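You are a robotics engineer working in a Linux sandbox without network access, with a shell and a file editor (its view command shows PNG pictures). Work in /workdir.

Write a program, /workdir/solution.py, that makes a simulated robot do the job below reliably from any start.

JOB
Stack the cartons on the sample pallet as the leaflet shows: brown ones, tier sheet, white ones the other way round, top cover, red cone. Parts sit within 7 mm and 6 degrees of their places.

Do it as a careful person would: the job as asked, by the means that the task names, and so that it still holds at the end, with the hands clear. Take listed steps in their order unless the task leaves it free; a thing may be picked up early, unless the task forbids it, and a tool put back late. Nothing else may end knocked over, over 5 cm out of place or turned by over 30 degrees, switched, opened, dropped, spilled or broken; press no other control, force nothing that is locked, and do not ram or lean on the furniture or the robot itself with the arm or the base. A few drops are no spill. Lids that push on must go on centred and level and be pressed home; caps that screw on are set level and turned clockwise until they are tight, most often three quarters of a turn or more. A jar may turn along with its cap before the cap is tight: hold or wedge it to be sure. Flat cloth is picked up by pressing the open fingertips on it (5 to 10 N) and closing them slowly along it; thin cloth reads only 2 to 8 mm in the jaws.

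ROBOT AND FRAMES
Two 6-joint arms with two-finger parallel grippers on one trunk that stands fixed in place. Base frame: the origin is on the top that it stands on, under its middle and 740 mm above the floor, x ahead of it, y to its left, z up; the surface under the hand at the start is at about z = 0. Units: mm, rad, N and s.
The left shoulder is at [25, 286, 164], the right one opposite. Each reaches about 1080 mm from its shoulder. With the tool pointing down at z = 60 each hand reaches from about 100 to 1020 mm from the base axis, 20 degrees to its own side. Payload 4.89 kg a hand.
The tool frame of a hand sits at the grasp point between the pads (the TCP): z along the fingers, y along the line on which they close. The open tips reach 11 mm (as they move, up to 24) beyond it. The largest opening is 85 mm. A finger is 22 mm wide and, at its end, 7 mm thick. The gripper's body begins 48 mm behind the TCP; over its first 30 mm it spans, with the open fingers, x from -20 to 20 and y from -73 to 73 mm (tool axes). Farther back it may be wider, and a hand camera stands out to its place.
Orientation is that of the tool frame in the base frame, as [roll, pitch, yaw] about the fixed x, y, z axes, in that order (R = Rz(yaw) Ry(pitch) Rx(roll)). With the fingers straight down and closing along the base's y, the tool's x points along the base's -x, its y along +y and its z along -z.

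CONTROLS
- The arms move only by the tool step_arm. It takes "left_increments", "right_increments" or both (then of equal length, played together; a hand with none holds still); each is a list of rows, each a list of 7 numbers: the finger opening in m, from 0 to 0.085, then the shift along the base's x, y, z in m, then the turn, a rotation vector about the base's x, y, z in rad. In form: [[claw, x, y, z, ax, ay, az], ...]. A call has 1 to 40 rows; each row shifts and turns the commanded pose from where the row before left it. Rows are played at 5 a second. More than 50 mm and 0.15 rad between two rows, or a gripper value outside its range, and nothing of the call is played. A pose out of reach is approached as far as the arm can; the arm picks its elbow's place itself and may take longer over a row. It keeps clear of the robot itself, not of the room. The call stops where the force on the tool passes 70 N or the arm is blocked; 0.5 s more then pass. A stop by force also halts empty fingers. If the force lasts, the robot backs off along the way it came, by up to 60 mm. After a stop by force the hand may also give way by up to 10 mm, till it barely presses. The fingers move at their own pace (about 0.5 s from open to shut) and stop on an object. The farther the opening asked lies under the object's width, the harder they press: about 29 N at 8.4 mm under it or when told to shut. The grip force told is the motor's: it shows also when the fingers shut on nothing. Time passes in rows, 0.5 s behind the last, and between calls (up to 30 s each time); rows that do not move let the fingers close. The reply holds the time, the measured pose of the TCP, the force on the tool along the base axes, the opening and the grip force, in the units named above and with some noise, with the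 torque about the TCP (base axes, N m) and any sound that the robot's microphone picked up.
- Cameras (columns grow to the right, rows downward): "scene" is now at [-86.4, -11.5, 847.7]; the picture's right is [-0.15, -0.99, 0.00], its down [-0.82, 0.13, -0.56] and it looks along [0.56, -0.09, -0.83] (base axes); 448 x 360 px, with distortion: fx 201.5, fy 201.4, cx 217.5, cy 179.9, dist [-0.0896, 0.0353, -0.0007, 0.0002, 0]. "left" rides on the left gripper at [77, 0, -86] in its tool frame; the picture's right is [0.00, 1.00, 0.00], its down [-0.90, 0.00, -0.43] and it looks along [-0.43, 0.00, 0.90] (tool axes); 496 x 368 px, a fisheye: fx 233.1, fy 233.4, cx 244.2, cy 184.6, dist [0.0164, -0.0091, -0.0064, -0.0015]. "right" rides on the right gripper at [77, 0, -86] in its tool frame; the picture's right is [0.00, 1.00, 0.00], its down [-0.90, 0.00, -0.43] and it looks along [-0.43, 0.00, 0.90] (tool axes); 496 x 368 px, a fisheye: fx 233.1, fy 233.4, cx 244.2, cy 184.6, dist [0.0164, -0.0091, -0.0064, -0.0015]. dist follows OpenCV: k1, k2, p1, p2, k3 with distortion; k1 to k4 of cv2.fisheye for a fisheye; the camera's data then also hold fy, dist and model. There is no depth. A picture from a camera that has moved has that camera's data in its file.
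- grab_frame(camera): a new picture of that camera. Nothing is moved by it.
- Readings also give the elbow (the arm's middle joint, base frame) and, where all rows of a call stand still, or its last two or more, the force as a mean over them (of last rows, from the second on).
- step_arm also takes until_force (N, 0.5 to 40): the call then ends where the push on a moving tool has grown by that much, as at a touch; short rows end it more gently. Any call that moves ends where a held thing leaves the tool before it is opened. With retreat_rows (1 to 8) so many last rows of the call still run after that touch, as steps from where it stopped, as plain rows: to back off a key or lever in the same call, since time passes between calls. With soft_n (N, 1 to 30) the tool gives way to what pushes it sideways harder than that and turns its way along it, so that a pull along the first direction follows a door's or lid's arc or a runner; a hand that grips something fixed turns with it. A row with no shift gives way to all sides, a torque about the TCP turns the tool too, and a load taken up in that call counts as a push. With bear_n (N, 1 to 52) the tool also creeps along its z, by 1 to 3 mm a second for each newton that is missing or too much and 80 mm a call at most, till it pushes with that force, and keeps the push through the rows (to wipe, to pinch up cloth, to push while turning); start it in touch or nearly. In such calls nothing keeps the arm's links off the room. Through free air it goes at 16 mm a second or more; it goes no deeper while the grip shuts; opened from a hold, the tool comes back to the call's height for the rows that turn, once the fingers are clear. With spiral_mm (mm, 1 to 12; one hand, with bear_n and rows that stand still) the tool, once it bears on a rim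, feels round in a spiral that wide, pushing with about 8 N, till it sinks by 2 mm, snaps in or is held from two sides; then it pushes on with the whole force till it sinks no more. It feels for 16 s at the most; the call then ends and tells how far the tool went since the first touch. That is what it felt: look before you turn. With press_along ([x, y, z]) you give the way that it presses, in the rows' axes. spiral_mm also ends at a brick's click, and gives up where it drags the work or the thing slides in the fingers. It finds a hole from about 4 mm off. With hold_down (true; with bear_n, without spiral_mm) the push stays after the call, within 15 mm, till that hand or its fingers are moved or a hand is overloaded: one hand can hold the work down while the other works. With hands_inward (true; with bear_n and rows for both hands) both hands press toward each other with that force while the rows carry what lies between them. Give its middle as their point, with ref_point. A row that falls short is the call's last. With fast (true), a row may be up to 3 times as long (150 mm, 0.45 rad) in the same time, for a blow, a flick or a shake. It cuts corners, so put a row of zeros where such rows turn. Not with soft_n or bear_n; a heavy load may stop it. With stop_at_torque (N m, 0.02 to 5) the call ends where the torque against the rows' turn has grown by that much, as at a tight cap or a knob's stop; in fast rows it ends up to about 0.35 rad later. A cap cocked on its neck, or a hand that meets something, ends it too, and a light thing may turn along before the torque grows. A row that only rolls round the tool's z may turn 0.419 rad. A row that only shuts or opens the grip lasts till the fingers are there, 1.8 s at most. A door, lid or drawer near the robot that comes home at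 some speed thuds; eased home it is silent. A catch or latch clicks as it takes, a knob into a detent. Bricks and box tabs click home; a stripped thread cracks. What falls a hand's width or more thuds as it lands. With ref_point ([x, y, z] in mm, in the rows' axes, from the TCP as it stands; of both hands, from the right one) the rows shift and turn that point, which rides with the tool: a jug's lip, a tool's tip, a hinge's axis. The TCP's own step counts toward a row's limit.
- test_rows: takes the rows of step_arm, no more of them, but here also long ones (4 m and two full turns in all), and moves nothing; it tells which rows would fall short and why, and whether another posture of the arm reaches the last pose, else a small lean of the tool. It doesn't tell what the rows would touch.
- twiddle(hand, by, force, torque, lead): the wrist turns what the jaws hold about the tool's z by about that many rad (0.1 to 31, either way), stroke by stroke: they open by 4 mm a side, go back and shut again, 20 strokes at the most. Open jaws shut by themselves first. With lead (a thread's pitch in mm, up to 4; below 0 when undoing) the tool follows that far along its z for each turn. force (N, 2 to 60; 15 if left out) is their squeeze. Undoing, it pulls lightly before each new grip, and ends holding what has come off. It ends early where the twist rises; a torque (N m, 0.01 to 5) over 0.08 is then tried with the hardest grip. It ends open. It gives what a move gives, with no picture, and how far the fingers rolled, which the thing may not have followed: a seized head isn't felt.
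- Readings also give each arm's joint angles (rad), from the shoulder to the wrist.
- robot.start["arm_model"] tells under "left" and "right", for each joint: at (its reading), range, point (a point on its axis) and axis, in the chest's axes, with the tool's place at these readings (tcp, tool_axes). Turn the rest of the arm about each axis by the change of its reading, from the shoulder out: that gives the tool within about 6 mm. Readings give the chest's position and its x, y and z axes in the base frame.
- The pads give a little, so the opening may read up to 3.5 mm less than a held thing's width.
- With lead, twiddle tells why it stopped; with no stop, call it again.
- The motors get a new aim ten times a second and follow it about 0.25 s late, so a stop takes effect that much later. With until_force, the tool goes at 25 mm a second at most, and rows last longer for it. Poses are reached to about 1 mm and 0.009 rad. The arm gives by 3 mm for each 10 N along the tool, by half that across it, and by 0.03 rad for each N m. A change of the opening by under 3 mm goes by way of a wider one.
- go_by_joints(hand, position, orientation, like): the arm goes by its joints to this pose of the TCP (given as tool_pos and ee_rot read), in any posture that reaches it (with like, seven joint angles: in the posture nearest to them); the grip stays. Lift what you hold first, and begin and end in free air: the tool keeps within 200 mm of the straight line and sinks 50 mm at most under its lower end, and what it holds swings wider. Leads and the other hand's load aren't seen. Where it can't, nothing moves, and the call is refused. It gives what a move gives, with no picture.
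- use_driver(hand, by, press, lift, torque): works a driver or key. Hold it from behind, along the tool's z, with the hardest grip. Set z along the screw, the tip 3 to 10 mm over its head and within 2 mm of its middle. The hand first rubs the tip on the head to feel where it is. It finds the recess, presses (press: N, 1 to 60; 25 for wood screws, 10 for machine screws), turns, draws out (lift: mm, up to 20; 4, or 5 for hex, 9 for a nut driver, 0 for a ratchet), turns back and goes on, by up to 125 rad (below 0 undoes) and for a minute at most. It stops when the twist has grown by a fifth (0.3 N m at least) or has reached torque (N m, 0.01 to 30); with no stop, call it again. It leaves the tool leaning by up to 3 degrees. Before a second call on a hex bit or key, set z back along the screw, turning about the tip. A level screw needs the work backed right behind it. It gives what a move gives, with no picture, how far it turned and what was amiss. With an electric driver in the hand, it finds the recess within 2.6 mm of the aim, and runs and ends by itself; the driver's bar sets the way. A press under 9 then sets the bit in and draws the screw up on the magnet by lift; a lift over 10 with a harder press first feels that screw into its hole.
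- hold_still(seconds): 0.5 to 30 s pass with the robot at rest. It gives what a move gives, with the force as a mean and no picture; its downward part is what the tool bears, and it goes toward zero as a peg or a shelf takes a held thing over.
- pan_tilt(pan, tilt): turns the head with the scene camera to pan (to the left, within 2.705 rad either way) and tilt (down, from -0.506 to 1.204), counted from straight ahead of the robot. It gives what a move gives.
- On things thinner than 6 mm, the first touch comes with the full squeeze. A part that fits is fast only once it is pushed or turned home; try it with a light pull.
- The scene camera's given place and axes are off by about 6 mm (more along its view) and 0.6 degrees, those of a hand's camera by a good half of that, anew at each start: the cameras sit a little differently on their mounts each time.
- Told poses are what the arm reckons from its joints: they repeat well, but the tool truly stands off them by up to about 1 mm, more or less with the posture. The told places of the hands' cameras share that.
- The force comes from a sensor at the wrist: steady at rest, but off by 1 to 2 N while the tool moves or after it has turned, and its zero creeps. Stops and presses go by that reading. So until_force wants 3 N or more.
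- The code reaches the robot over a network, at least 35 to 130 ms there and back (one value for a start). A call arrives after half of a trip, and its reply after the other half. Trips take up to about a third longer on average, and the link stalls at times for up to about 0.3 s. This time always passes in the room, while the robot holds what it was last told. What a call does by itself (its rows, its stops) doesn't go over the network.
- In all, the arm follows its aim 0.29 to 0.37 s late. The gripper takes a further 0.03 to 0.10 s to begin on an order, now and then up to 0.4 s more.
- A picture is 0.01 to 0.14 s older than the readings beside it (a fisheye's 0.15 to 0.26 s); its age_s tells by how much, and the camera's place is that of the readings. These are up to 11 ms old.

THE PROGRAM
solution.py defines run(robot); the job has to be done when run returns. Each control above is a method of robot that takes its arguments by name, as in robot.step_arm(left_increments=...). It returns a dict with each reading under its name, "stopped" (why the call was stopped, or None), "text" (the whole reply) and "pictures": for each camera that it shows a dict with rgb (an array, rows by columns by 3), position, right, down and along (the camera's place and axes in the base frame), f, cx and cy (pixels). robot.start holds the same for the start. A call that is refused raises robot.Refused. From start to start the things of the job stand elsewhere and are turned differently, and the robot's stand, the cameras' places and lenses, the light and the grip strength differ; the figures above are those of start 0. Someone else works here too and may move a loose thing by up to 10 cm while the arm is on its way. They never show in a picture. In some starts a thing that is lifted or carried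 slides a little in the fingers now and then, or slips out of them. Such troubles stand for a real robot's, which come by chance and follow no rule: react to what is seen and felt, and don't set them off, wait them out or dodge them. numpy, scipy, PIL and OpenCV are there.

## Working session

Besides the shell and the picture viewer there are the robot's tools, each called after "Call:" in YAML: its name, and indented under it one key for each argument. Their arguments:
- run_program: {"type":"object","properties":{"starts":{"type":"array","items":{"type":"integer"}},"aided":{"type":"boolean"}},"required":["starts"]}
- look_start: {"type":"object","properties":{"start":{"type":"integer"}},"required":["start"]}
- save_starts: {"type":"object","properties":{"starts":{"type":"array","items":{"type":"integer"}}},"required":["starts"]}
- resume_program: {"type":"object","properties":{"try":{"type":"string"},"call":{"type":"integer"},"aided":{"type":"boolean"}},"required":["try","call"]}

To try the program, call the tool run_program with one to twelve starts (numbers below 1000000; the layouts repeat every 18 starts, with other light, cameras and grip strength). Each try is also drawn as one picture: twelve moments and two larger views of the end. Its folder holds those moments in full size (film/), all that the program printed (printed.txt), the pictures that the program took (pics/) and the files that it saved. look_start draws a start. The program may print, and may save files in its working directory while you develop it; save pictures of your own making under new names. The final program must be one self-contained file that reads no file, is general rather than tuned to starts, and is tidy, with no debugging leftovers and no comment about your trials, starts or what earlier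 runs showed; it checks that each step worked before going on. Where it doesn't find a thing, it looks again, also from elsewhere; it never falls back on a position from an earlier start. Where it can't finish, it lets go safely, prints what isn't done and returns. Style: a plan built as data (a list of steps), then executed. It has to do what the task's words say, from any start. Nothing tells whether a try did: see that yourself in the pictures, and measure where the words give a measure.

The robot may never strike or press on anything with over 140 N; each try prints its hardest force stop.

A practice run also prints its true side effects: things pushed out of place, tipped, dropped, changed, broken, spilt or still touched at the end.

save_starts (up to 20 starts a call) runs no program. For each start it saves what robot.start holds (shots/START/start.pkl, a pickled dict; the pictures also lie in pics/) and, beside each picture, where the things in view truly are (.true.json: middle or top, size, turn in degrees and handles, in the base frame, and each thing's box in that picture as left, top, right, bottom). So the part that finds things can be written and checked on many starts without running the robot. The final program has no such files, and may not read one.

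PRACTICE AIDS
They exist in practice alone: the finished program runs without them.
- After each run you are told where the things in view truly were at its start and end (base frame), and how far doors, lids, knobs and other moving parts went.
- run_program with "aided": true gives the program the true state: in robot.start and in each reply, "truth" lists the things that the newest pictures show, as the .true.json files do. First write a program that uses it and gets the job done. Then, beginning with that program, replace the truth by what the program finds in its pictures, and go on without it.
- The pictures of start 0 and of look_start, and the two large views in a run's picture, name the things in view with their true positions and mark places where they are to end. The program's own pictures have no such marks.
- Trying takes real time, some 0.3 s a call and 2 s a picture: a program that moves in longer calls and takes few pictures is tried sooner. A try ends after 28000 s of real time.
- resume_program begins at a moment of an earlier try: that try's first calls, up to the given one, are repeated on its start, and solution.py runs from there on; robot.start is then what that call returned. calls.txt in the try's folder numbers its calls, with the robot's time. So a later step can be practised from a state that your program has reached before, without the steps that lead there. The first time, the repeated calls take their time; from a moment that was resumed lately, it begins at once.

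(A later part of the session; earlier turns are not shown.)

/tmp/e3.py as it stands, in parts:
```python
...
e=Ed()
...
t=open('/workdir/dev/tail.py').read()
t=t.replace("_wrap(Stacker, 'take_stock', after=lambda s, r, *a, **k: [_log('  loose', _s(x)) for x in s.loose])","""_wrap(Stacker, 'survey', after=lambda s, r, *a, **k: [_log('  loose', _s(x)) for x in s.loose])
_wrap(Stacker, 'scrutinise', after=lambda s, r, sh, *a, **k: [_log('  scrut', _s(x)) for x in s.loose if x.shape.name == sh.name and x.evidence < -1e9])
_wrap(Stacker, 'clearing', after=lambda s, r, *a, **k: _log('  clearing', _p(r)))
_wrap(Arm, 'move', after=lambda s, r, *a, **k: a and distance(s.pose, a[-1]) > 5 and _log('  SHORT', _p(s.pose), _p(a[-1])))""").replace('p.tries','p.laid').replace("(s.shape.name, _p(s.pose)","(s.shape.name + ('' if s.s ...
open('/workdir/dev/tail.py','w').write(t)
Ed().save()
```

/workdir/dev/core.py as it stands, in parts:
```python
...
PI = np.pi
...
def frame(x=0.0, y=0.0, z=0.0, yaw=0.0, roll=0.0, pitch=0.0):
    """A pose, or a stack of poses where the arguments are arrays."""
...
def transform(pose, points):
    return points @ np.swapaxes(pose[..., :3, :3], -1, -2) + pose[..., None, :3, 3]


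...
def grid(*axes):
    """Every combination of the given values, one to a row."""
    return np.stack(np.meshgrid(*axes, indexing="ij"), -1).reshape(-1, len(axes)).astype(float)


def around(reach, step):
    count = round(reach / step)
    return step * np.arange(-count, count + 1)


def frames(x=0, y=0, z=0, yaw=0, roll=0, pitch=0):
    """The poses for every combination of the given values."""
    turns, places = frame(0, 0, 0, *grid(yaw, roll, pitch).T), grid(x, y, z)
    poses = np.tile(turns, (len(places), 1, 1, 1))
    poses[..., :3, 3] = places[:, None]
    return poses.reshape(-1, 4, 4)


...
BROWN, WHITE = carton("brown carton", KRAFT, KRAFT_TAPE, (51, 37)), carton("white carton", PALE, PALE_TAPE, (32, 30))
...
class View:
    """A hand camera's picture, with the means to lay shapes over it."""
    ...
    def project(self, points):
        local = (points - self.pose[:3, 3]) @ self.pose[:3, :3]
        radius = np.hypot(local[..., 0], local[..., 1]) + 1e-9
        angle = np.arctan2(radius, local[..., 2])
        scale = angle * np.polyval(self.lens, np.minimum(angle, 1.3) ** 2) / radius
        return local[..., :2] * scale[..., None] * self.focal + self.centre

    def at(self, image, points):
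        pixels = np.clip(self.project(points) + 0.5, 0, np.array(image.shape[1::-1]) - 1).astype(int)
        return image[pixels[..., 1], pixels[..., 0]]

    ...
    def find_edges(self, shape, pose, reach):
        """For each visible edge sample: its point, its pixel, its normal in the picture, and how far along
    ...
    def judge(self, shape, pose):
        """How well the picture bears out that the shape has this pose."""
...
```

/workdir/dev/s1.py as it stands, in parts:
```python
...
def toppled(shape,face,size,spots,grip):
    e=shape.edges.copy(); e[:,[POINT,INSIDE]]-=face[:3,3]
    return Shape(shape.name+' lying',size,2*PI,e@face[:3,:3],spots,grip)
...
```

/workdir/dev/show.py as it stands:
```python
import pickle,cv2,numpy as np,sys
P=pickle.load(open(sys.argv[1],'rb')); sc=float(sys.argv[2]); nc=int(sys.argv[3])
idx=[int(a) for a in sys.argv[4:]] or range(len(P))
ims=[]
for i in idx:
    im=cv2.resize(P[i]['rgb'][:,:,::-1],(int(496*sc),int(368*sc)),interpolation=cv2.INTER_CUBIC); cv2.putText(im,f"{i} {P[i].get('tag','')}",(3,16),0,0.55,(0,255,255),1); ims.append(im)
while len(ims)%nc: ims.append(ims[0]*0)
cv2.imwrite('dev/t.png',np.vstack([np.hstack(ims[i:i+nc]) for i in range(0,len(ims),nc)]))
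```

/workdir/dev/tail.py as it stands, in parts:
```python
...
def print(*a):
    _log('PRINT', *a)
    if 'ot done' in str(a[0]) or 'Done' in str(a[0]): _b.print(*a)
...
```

```bash
cd /workdir && python3 - <<'E'
import pickle
P=pickle.load(open('runs/047_start145/pics.pkl','rb'))
print([(i,p['tag'],round(p['clock'])) for i,p in enumerate(P) if 84<=i<=125])
E
python3 dev/show.py runs/047_start145/pics.pkl 1 3 95 96 97 107 108 109
```

```text
[(84, 'pick', 691), (85, 'pick', 693), (86, 'check_hold', 701), (87, 'inspect', 710), (88, 'scrutinise', 713), (89, 'scrutinise', 717), (90, 'scrutinise', 720), (91, 'clearing', 754), (92, 'clearing', 756), (93, 'clearing', 759), (94, 'pick', 764), (95, 'pick', 766), (96, 'scrutinise', 803), (97, 'scrutinise', 806), (98, 'scrutinise', 810), (99, 'pick', 846), (100, 'pick', 848), (101, 'check_hold', 856), (102, 'check_hold', 862), (103, 'inspect', 873), (104, 'clearing', 878), (105, 'clearing', 880), (106, 'clearing', 883), (107, 'pick', 888), (108, 'pick', 890), (109, 'scrutinise', 927), (110, 'scrutinise', 931), (111, 'scrutinise', 934), (112, 'clearing', 968), (113, 'clearing', 971), (114, 'clearing', 973), (115, 'pick', 979), (116, 'pick', 981), (117, 'scrutinise', 1014), (118, 'scrutinise', 1018), (119, 'scrutinise', 1021), (120, 'clearing', 1055), (121, 'clearing', 1058), (122, 'clearing', 1060), (123, 'pick', 1066), (124, 'pick', 1068), (125, 'scrutinise', 1105)]
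```

View /workdir/dev/t.png

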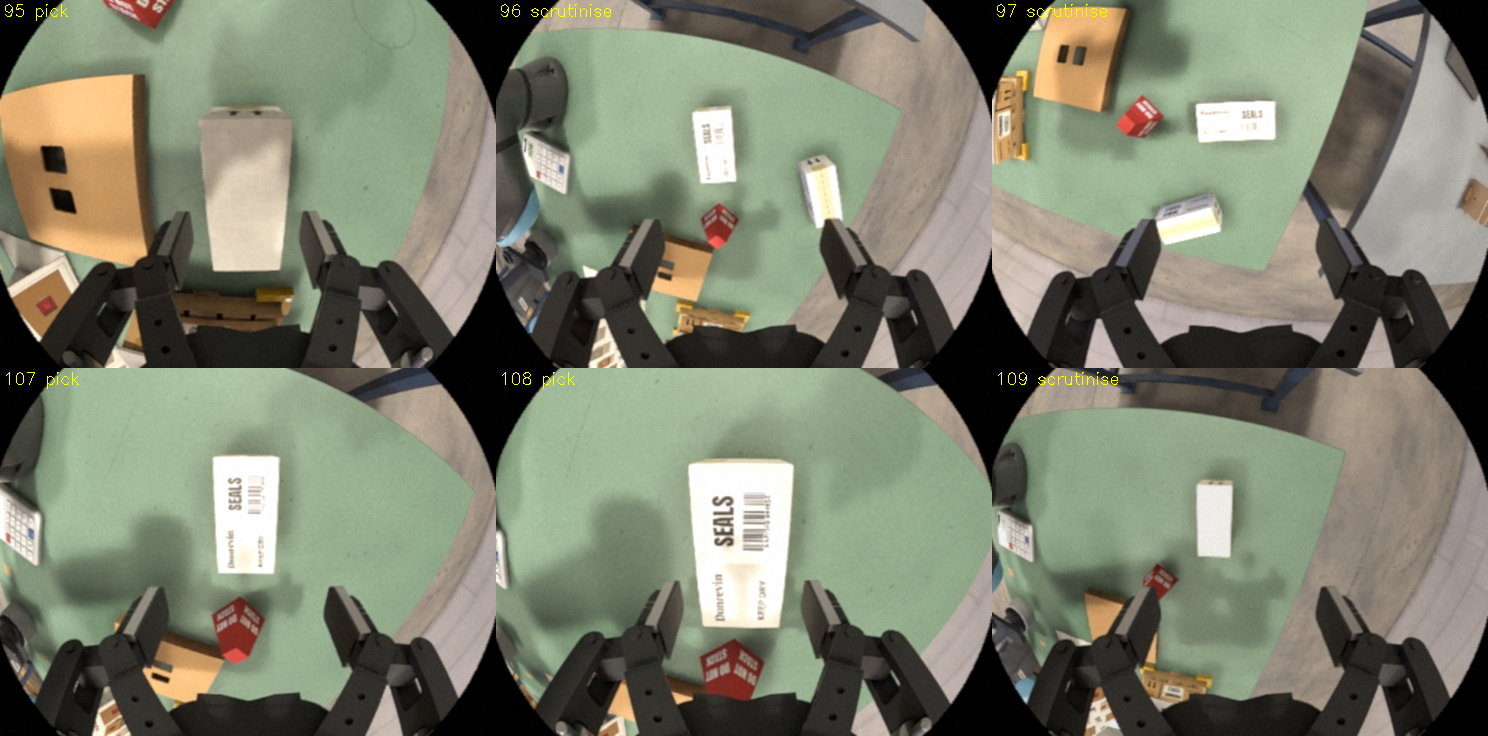

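```bash
cd /workdir && cat > dev/u1.py <<'E'
import pickle,sys,cv2,numpy as np
sys.path.insert(0,'dev')
from core import *
P=pickle.load(open('runs/047_start145/pics.pkl','rb'))
def V(i): p=P[i]; return View(p,p['hand'],p['opening'],p['mount'])
sh=WHITE.toppled[0]
pose=frame(437.1,392.7,50.3,*np.radians([-71.6,-1.9,0.2]))
rows=[]
for flip in (0,PI):
    ims=[]
    for i in (96,97,98,108):
        v=V(i); T=pose@frame(yaw=flip)
        s=v.judge(sh,T); print(i,flip,round(s.support,2),round(s.evidence,1))
        c=v.project(T[None,:3,3])[0]; R=110 if i==108 else 55; k=440/(2*R)
        M=np.array([[k,0,-(c[0]-R)*k],[0,k,-(c[1]-R)*k]])
        im=cv2.warpAffine(P[i]['rgb'][:,:,::-1].copy(),M,(440,440),flags=cv2.INTER_CUBIC)
        pts,px,n,off=v.find_edges(sh,T,1.5)
        for q,o in zip(px,off):
            cv2.circle(im,tuple(np.int32(M@np.r_[q,1])),2,(0,0,255) if np.isnan(o) else (255,0,0),-1)
        ims.append(im)
    rows.append(np.hstack(ims))
cv2.imwrite('dev/t.png',np.vstack(rows))
E
python3 dev/u1.py
```

```text
96 0 0.7 35.2
97 0 0.76 40.2
98 0 0.77 42.8
108 0 0.66 31.5
96 3.141592653589793 0.74 41.8
97 3.141592653589793 0.63 38.4
98 3.141592653589793 0.77 44.9
108 3.141592653589793 0.68 34.7
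```

View /workdir/dev/t.png

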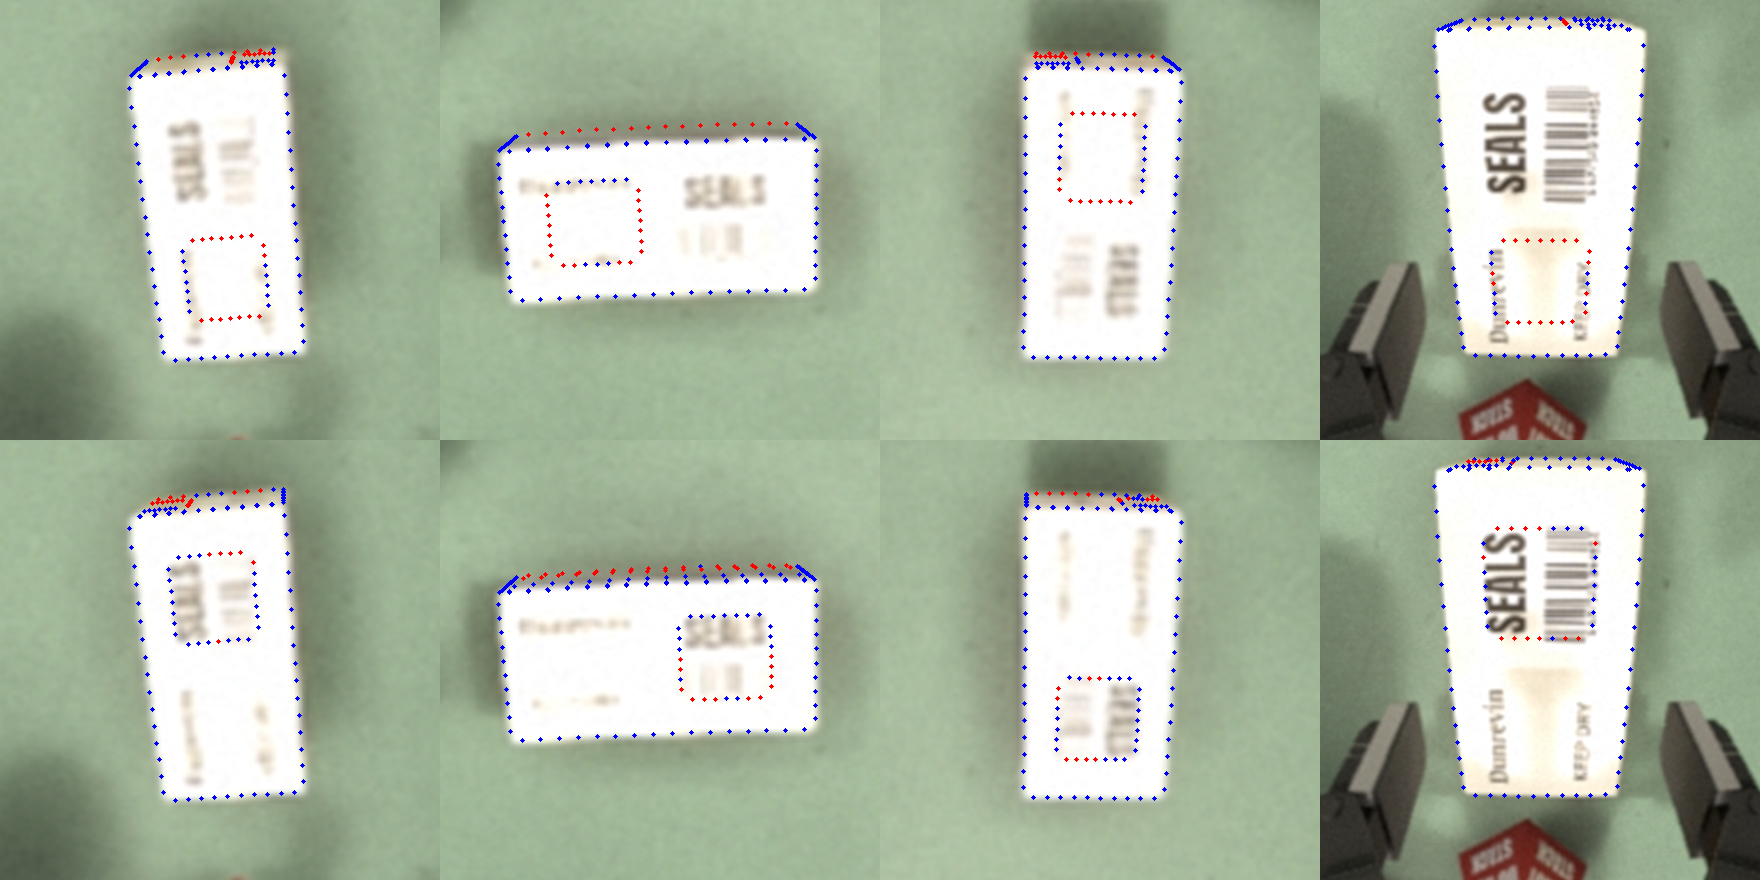

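```bash
cd /workdir && python3 - <<'E'
import pickle
P=pickle.load(open('runs/047_start145/pics.pkl','rb'))
last=None
for i,p in enumerate(P):
    for t in p['truth']:
        if t['name']=='small tier sheet':
            k=(tuple(t['centre']),t['yaw'])
            if k!=last: print(i,p['tag'],round(p['clock']),k); last=k
print([t for t in P[108]['truth'] if 'seal' in t['name']])
E
grep -l "foot-1.6" runs/*/log.txt | tr '\n' ' '; sed -n 1,60p dev/bench.py; cat dev/mkbench.py
```

```text
0 survey 8 ((465.0, -385.0, 20.0), 90.0)
35 check_hold 258 ((465.0, -385.0, 105.0), 90.0)
36 scrutinise 267 ((483.0, -317.0, 23.0), 89.0)
43 check_hold 300 ((483.0, -317.0, 108.0), 89.0)
44 check_hold 304 ((521.0, -150.0, 132.0), 90.0)
45 inspect 312 ((521.0, -150.0, 93.0), 90.0)
56 scrutinise 421 ((513.0, -150.0, 93.0), 85.0)
[{'name': 'seal carton', 'centre': [437.0, 392.0, 25.0], 'size': [110.0, 50.0, 55.0], 'yaw': 108.0, 'tilt': 90, 'foot_top_z': [0.0, 50.0]}, {'name': 'seal carton', 'centre': [464.0, -176.0, 123.0], 'size': [110.0, 50.0, 55.0], 'yaw': -90.0, 'tilt': 0, 'foot_top_z': [95.0, 150.0]}, {'name': 'seal carton', 'centre': [577.0, -123.0, 123.0], 'size': [110.0, 50.0, 55.0], 'yaw': 90.0, 'tilt': 0, 'foot_top_z': [95.0, 150.0]}, {'name': 'seal carton', 'centre': [547.0, -206.0, 123.0], 'size': [110.0, 50.0, 55.0], 'yaw': 180.0, 'tilt': 0, 'foot_top_z': [95.0, 150.0]}]
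runs/019_start73/log.txt runs/019_start74/log.txt runs/019_start76/log.txt runs/022_start87/log.txt runs/040_start1128/log.txt runs/041_start121/log.txt runs/041_start127/log.txt runs/043_start139/log.txt runs/043_start140/log.txt runs/043_start141/log.txt runs/043_start142/log.txt runs/043_start144/log.txt runs/044_start141/log.txt runs/045_start142/log.txt runs/047_start145/log.txt runs/047_start146/log.txt runs/047_start147/log.txt runs/047_start149/log.txt runs/047_start150/log.txt import os; os.environ['OMP_NUM_THREADS']=os.environ['OPENBLAS_NUM_THREADS']='1'
import pickle,sys,time,importlib,numpy as np,cv2
cv2.setNumThreads(1)
sys.path.insert(0,'dev'); C=importlib.import_module(sys.argv[1])
B=pickle.load(open('dev/bench.pkl','rb'))
S={'pourer carton':C.BROWN,'seal carton':C.WHITE,'warning cone':C.CONE}
def go(k):
    b=B[k]; t=b['t']; sh=S[t['name']]; C.RANDOM=np.random.default_rng(k)
    V=[C.View(p,p['hand'],p['opening'],p['mount']) for p in b['pics']]; t0=time.process_time()
    found=[s for f in (sh.in_full(),*sh.toppled) for s in C.triangulate(f,b['over'],V)]
    cs=np.array([x['centre'] for p in b['pics'] for x in p['truth'] if x['name']==t['name']])
    near=[s for s in found if np.linalg.norm(s.middle()[:3,3]-t['centre'])<(22 if sh is C.CONE else 8)]
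    false=[s for s in found if np.linalg.norm(s.middle()[:3,3]-cs,axis=1).min()>40 and s.pose[0,3]>340]
    return k,max([s.support for s in near],default=0),max([s.support for s in false],default=0),time.process_time()-t0
if __name__=='__main__':
    import multiprocessing as mp
    ks=[int(a) for a in sys.argv[2:]] or range(len(B))
    with mp.Pool(2) as pool: R=pool.map(go,ks,1)
    for k,s,f,dt in R:
        b=B[k]
        if s<0.66 or f>0.57: print(k,b['run'],b['i'],b['t']['name'],b['t']['centre'],b['t']['tilt'],b['over'][:2,3].round(),'hit %.2f false %.2f'%(s,f))
    print('found',sum(r[1]>0.6 for r in R),'of',len(R),'false',sum(r[2]>0.6 for r in R),'time',np.mean([r[3] for r in R]))
import pickle,glob,sys,numpy as np
sys.path.insert(0,'dev'); import core as C
out=[]; seen=set()
for f in sorted(glob.glob('runs/*/pics.pkl')):
    if int(f.split('/')[1][:3])<16: continue
    P=pickle.load(open(f,'rb')); i=0
    while i+2<len(P):
        if not all(P[i+k].get('tag')=='scrutinise' and 'mount' in P[i+k] for k in range(3)): i+=1; continue
        tri=P[i:i+3]; i+=3
        over=tri[1]['hand']@C.frame(20)
        T={(t['name'],tuple(t['centre'])):t for p in tri for t in p['truth']}
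        for t in T.values():
            c=np.array(t['centre'])
            if t['name'] not in('pourer carton','seal carton','warning cone') or t['tilt']<8 or np.abs(c[:2]-over[:2,3]).max()>210: continue
            key=(f,t['name'],tuple(c//6)); n=sum(k[0]==key for k in seen)
            k2=(key,tuple(over[:2,3]//40))
            if n>=2 or k2 in seen: continue
            seen.add(k2)
            out.append(dict(run=f.split('/')[1],i=i-3,pics=tri,over=C.frame(*over[:3,3]),t=t))
pickle.dump(out,open('dev/bench.pkl','wb')); print(len(out))
import collections
print(collections.Counter((o['t']['name'],int(round(o['t']['tilt']/45)),o['t']['centre'][2]>45) for o in out))
```

```bash
cd /workdir && python3 - <<'E'
import pickle
P=pickle.load(open('runs/047_start145/pics.pkl','rb'))
for i,p in enumerate(P):
    if 45<=i<=57: print(i,p['tag'],round(p['clock']),[(t['centre'],t['yaw']) for t in p['truth'] if t['name']=='small tier sheet'])
E
awk '$2 ~ /^c(17[4-9]|1[89][0-9]|20[0-8])$/' runs/047_start145/log.txt | sed -e 's/  */ /g' | cut -c1-200 | head -30; python3 dev/show.py runs/047_start145/pics.pkl 1 3 49 50 51 54 55 56
```

```text
45 inspect 312 [([521.0, -150.0, 93.0], 90.0)]
46 pick 317 [([521.0, -150.0, 93.0], 90.0)]
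47 pick 319 [([521.0, -150.0, 93.0], 90.0)]
48 check_hold 327 [([521.0, -150.0, 93.0], 90.0)]
49 scrutinise 339 [([521.0, -150.0, 93.0], 90.0)]
50 scrutinise 342 [([521.0, -150.0, 93.0], 90.0)]
51 scrutinise 346 [([521.0, -150.0, 93.0], 90.0)]
52 clearing 380 [([521.0, -150.0, 93.0], 90.0)]
53 clearing 382 [([521.0, -150.0, 93.0], 90.0)]
54 pick 388 [([521.0, -150.0, 93.0], 90.0)]
55 pick 390 [([521.0, -150.0, 93.0], 90.0)]
56 scrutinise 421 [([513.0, -150.0, 93.0], 85.0)]
57 scrutinise 425 [([513.0, -150.0, 93.0], 85.0)]
 329.2 c174 DROP at [568.8, -156.0, 180.3]
 330.4 c175 PRINT Upset: dropped on purpose
 345.6 c183 scrut white carton/foot-1.6 [ 651.3 -145.9 56.3 -80. -0.5 7.2] sup 0.74 ev -inf ERR [ 0.6 0.1 -0.5 -180. ] tilt 90
 345.6 c183 STEP white carton 1
 345.6 c183 chose right white carton/foot-1.6 [ 651.3 -145.9 56.3 -80. -0.5 7.2] sup 0.74 ev -inf ERR [ 0.6 0.1 -0.5 -180. ] tilt 90
 345.6 c183 hold [-36. 0. 9. -0. 0. 0.] OBST 4 6
 345.6 c183 hold [ 0. 7.8 7.4 180. 22.9 0. ] 0 0
 345.6 c183 PRINT slant [ 0. 7.8 7.4 180. 22.9 0. ]
 381.9 c187 clearing [ 397.5 -540. 50.1 48.5 57.3 0. ]
 387.9 c190 pick pic 54 white carton/foot-1.6 [ 651.3 -145.9 56.3 -80. -0.5 7.2] sup 0.78 ev 83 ERR [ 0.6 0.1 -0.5 -180. ] tilt 90
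 389.8 c192 pick pic 55 white carton/foot-1.6 [ 651.6 -145.3 56.4 -80.1 -0.5 7.2] sup 0.81 ev 89 ERR [ 0.8 0.7 -0.5 179.9] tilt 90
 394.0 c194 feel False short by [-0.1 -0.9 -0.1] op 72.3 grip 0.0 F [-0.6, -0.4, 0.0] [0.04, -0.08, -0.03]
 397.0 c196 set_down op 58.8
 414.2 c199 feel True short by [ 0.5 -0.2 8.2] op 58.5 grip 29.4 F [-0.2, -0.4, 0.4] [-0.04, -0.01, -0.02]
 428.4 c208 scrut white carton [ 389.1 -532.7 55.2 -134.1 0.1 0.3] sup 0.84 ev -inf ERR [ 0.2 0.4 -0.3 -0.1] tilt 0
 428.4 c208 scrut white carton [ 592.8 -565.8 54.9 -9.8 0.2 -0.2] sup 0.83 ev -inf ERR [ 0.9 -0.7 -0.6 0.2] tilt 0
 428.4 c208 STEP white carton 1
 428.4 c208 chose right white carton [ 389.1 -532.7 55.2 -134.1 0.1 0.3] sup 0.84 ev -inf ERR [ 0.2 0.4 -0.3 -0.1] tilt 0
 428.4 c208 hold [ 0. 0. 9. 180. 0. 0.] 0 0
 428.4 c208 hold [ 0. 0. 9. 180. 0. 0.] 0 0
```

View /workdir/dev/t.png

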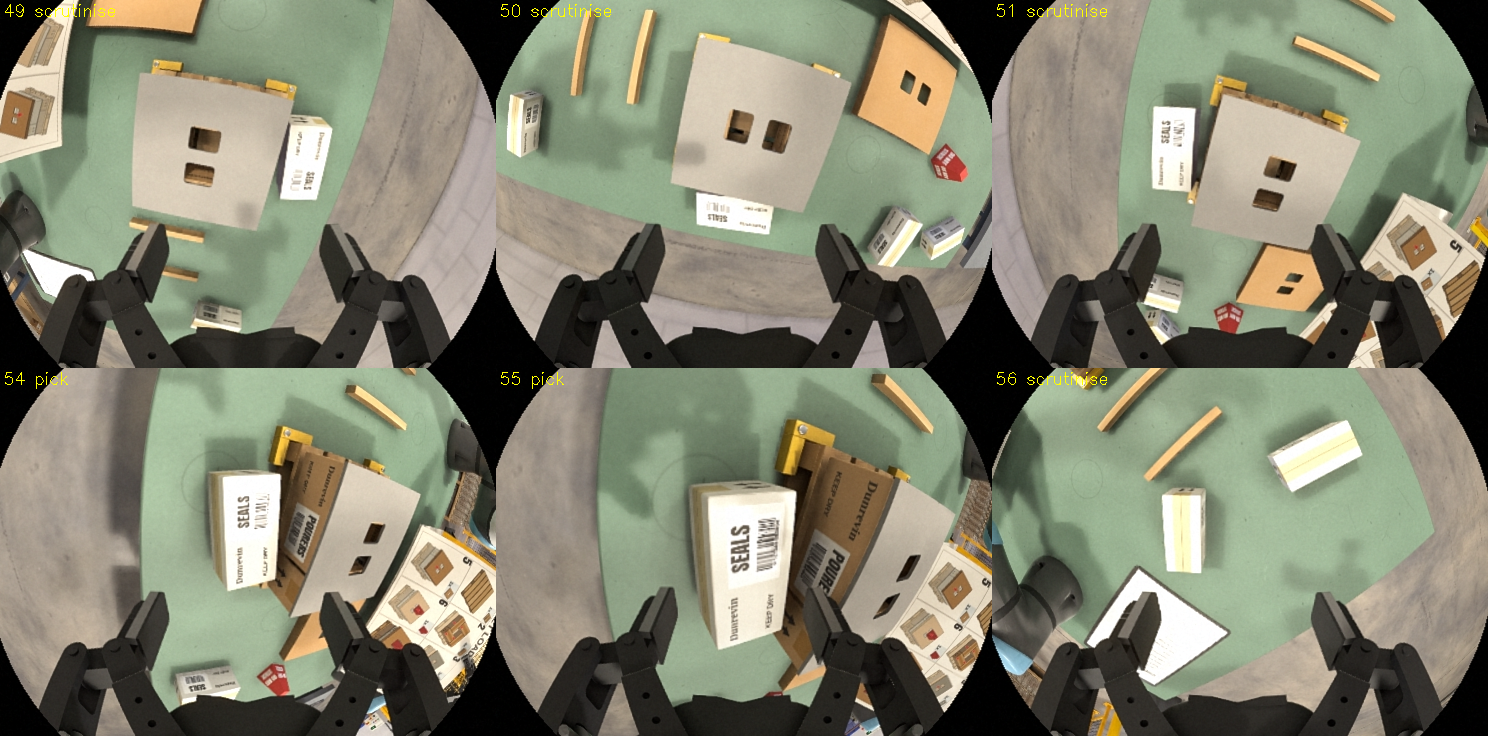

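```bash
cd /workdir && cat > dev/u2.py <<'E'
import pickle,sys,cv2,numpy as np,glob,re,os
sys.path.insert(0,'dev')
from core import *
D=[]
for f in sorted(glob.glob('runs/0[4]*/log.txt')):
    pk=f.replace('log.txt','pics.pkl')
    L=[l for l in open(f) if 'scrut' in l and 'foot-1.6' in l and 'tilt' in l]
    if not L or not os.path.exists(pk): continue
    P=pickle.load(open(pk,'rb')); seen=set()
    for l in L:
        t=float(l.split()[0]); a=re.findall(r'\[([^\]]*)\]',l); p=np.array(a[0].split(),float); e=np.array(a[1].split(),float)
        if tuple(p) in seen or norm(e[:3])>8: continue
        seen.add(tuple(p))
        i=min(range(len(P)),key=lambda i:abs(P[i]['clock']-t))
        if [q['tag'] for q in P[i-2:i+1]]!=['scrutinise']*3: continue
        D.append(dict(f=f[5:17],i=i,pics=P[i-2:i+1],pose=frame(*p[:3],*np.radians(p[3:])),white='white' in l,tilt=l.split()[-1]))
pickle.dump(D,open('dev/sides.pkl','wb')); print(len(D))
E
python3 dev/u2.py
cat > dev/u3.py <<'E'
import pickle,sys,cv2,numpy as np
sys.path.insert(0,'dev')
from core import *
D=pickle.load(open('dev/sides.pkl','rb'))
lab=grid(23+around(12,3),around(9,3),0)
tiles=[]
for k,d in enumerate(D):
    V=[View(p,p['hand'],p['opening'],p['mount']) for p in d['pics']]
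    G=d['pose']@frames(yaw=[0,PI])
    def ink(v):
        g=np.sqrt(v.light[...,1]); return v.at(cv2.morphologyEx(g,cv2.MORPH_BLACKHAT,np.ones((15,15)))*v.clear,transform(G,lab)).mean(-1)
    def ink2(v):
        g=np.sqrt(v.light[...,1]); return np.abs(np.diff(v.at(g,transform(G,lab)))).mean(-1)
    a=sum(map(ink,V)); b=sum(map(ink2,V))
    print(k,d['f'],d['i'],'W' if d['white'] else 'B',d['tilt'],a.round(),b.round(),'FLIP' if a[1]>a[0] else '','flip2' if b[1]>b[0] else '')
    g=grid(np.arange(-35,35.),np.arange(-62,62.),0)[:,[1,0,2]]*[1,-1,1]
    t=np.hstack([cv2.remap(p['rgb'][:,:,::-1].copy(),np.float32(v.project(transform(G[b.argmax()],g))).reshape(70,124,2),None,cv2.INTER_LINEAR) for v,p in zip(V,d['pics'])])
    cv2.putText(t,str(k),(2,12),0,0.45,(255,0,0),1); tiles.append(t)
while len(tiles)%4: tiles.append(tiles[0]*0)
cv2.imwrite('dev/t.png',np.vstack([np.hstack(tiles[i:i+4]) for i in range(0,len(tiles),4)]))
E
python3 dev/u3.py
```

```text
69
0 040_start112 83 W 90 [145.   9.] [70.  7.]  
1 040_start112 94 W 90 [152.   9.] [73.  7.]  
2 040_start112 103 W 90 [144.   8.] [70.  7.]  
3 040_start112 106 W 90 [131.   8.] [64.  8.]  
4 040_start112 113 W 90 [144.   9.] [66.  7.]  
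5 040_start112 116 W 90 [136.   7.] [63.  8.]  
6 040_start112 123 W 90 [147.   7.] [73.  6.]  
7 040_start112 126 W 90 [132.   8.] [63.  7.]  
8 040_start112 133 W 90 [151.   9.] [70.  8.]  
9 040_start112 136 W 90 [125.   9.] [64.  8.]  
10 041_start121 92 W 90 [146.   4.] [80.  8.]  
11 041_start121 95 W 90 [  4. 161.] [14. 85.] FLIP flip2
12 041_start121 98 W 90 [143.   4.] [79.  6.]  
13 041_start127 67 W 90 [173.   7.] [98.  4.]  
14 041_start127 96 W 105 [137.  11.] [63. 10.]  
15 043_start139 18 B 90 [118.   9.] [83.  7.]  
16 043_start139 78 W 90 [128.  11.] [67. 10.]  
17 043_start139 98 W 90 [127.   7.] [66.  6.]  
18 043_start140 43 W 71 [154.   6.] [83.  7.]  
19 043_start140 62 W 81 [147.   7.] [73.  5.]  
20 043_start140 87 W 90 [173.   5.] [95.  4.]  
21 043_start141 60 W 90 [117.   3.] [81.  3.]  
22 043_start141 63 W 90 [  2. 121.] [ 2. 72.] FLIP flip2
23 043_start141 66 W 90 [123.   3.] [75.  3.]  
24 043_start141 106 W 64 [115.   5.] [67.  4.]  
25 043_start141 109 W 65 [134.   7.] [73.  9.]  
26 043_start141 112 W 64 [123.   6.] [67.  6.]  
27 043_start141 115 W 64 [123.   8.] [69.  9.]  
28 043_start141 118 W 64 [124.   6.] [69.  8.]  
29 043_start141 121 W 64 [125.   6.] [71.  7.]  
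30 043_start141 124 W 61 [124.   6.] [68.  7.]  
31 043_start141 127 W 61 [126.   6.] [68.  7.]  
32 043_start141 130 W 61 [128.   7.] [72.  8.]  
33 043_start142 34 B 90 [134.  16.] [87.  7.]  
34 043_start142 42 B 90 [130.   8.] [89.  6.]  
35 043_start142 45 B 90 [128.   9.] [92.  5.]  
36 043_start142 48 B 90 [131.   8.] [90.  6.]  
37 043_start142 85 W 90 [135.   4.] [79. 19.]  
38 043_start142 88 W 90 [153.   6.] [79. 25.]  
39 043_start142 91 W 90 [149.   6.] [75. 33.]  
40 043_start142 94 W 90 [149.   6.] [74. 36.]  
41 043_start142 97 W 90 [154.   5.] [77. 36.]  
42 043_start142 100 W 90 [151.   5.] [77. 36.]  
43 043_start142 103 W 90 [153.   5.] [75. 40.]  
44 043_start142 106 W 90 [152.   7.] [75. 41.]  
45 043_start142 109 W 90 [155.   7.] [81. 41.]  
46 043_start144 27 B 90 [113.   8.] [77.  5.]  
47 044_start141 2 W 64 [131.   4.] [73.  4.]  
48 044_start141 5 W 90 [92.  4.] [57. 12.]  
49 045_start142 2 W 90 [138.   3.] [79. 18.]  
50 045_start142 9 W 90 [144.  10.] [75.  8.]  
51 047_start145 51 W 90 [107.   2.] [70.  3.]  
52 047_start145 98 W 90 [ 2. 70.] [ 2. 46.] FLIP flip2
53 047_start145 119 W 90 [ 4. 73.] [ 3. 47.] FLIP flip2
54 047_start145 135 W 90 [ 2. 57.] [ 2. 43.] FLIP flip2
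55 047_start145 167 W 90 [ 2. 61.] [ 2. 45.] FLIP flip2
56 047_start146 24 B 90 [106.   6.] [81. 25.]  
57 047_start147 67 W 90 [129.  15.] [72.  6.]  
58 047_start147 95 W 90 [  4. 118.] [ 4. 71.] FLIP flip2
59 047_start147 116 W 90 [  6. 115.] [ 6. 71.] FLIP flip2
60 047_start147 141 W 90 [  6. 122.] [ 5. 72.] FLIP flip2
61 047_start147 157 W 90 [  5. 125.] [ 5. 78.] FLIP flip2
62 047_start147 165 W 90 [  6. 121.] [ 5. 76.] FLIP flip2
63 047_start147 190 W 90 [  4. 122.] [ 9. 72.] FLIP flip2
64 047_start149 74 W 70 [171.  11.] [95. 14.]  
65 047_start150 85 W 90 [129.   5.] [72.  6.]  
66 047_start150 98 W 90 [136.   6.] [71.  7.]  
67 047_start150 106 W 90 [137.   6.] [70.  7.]  
68 047_start150 114 W 90 [134.   5.] [71.  6.]  
```

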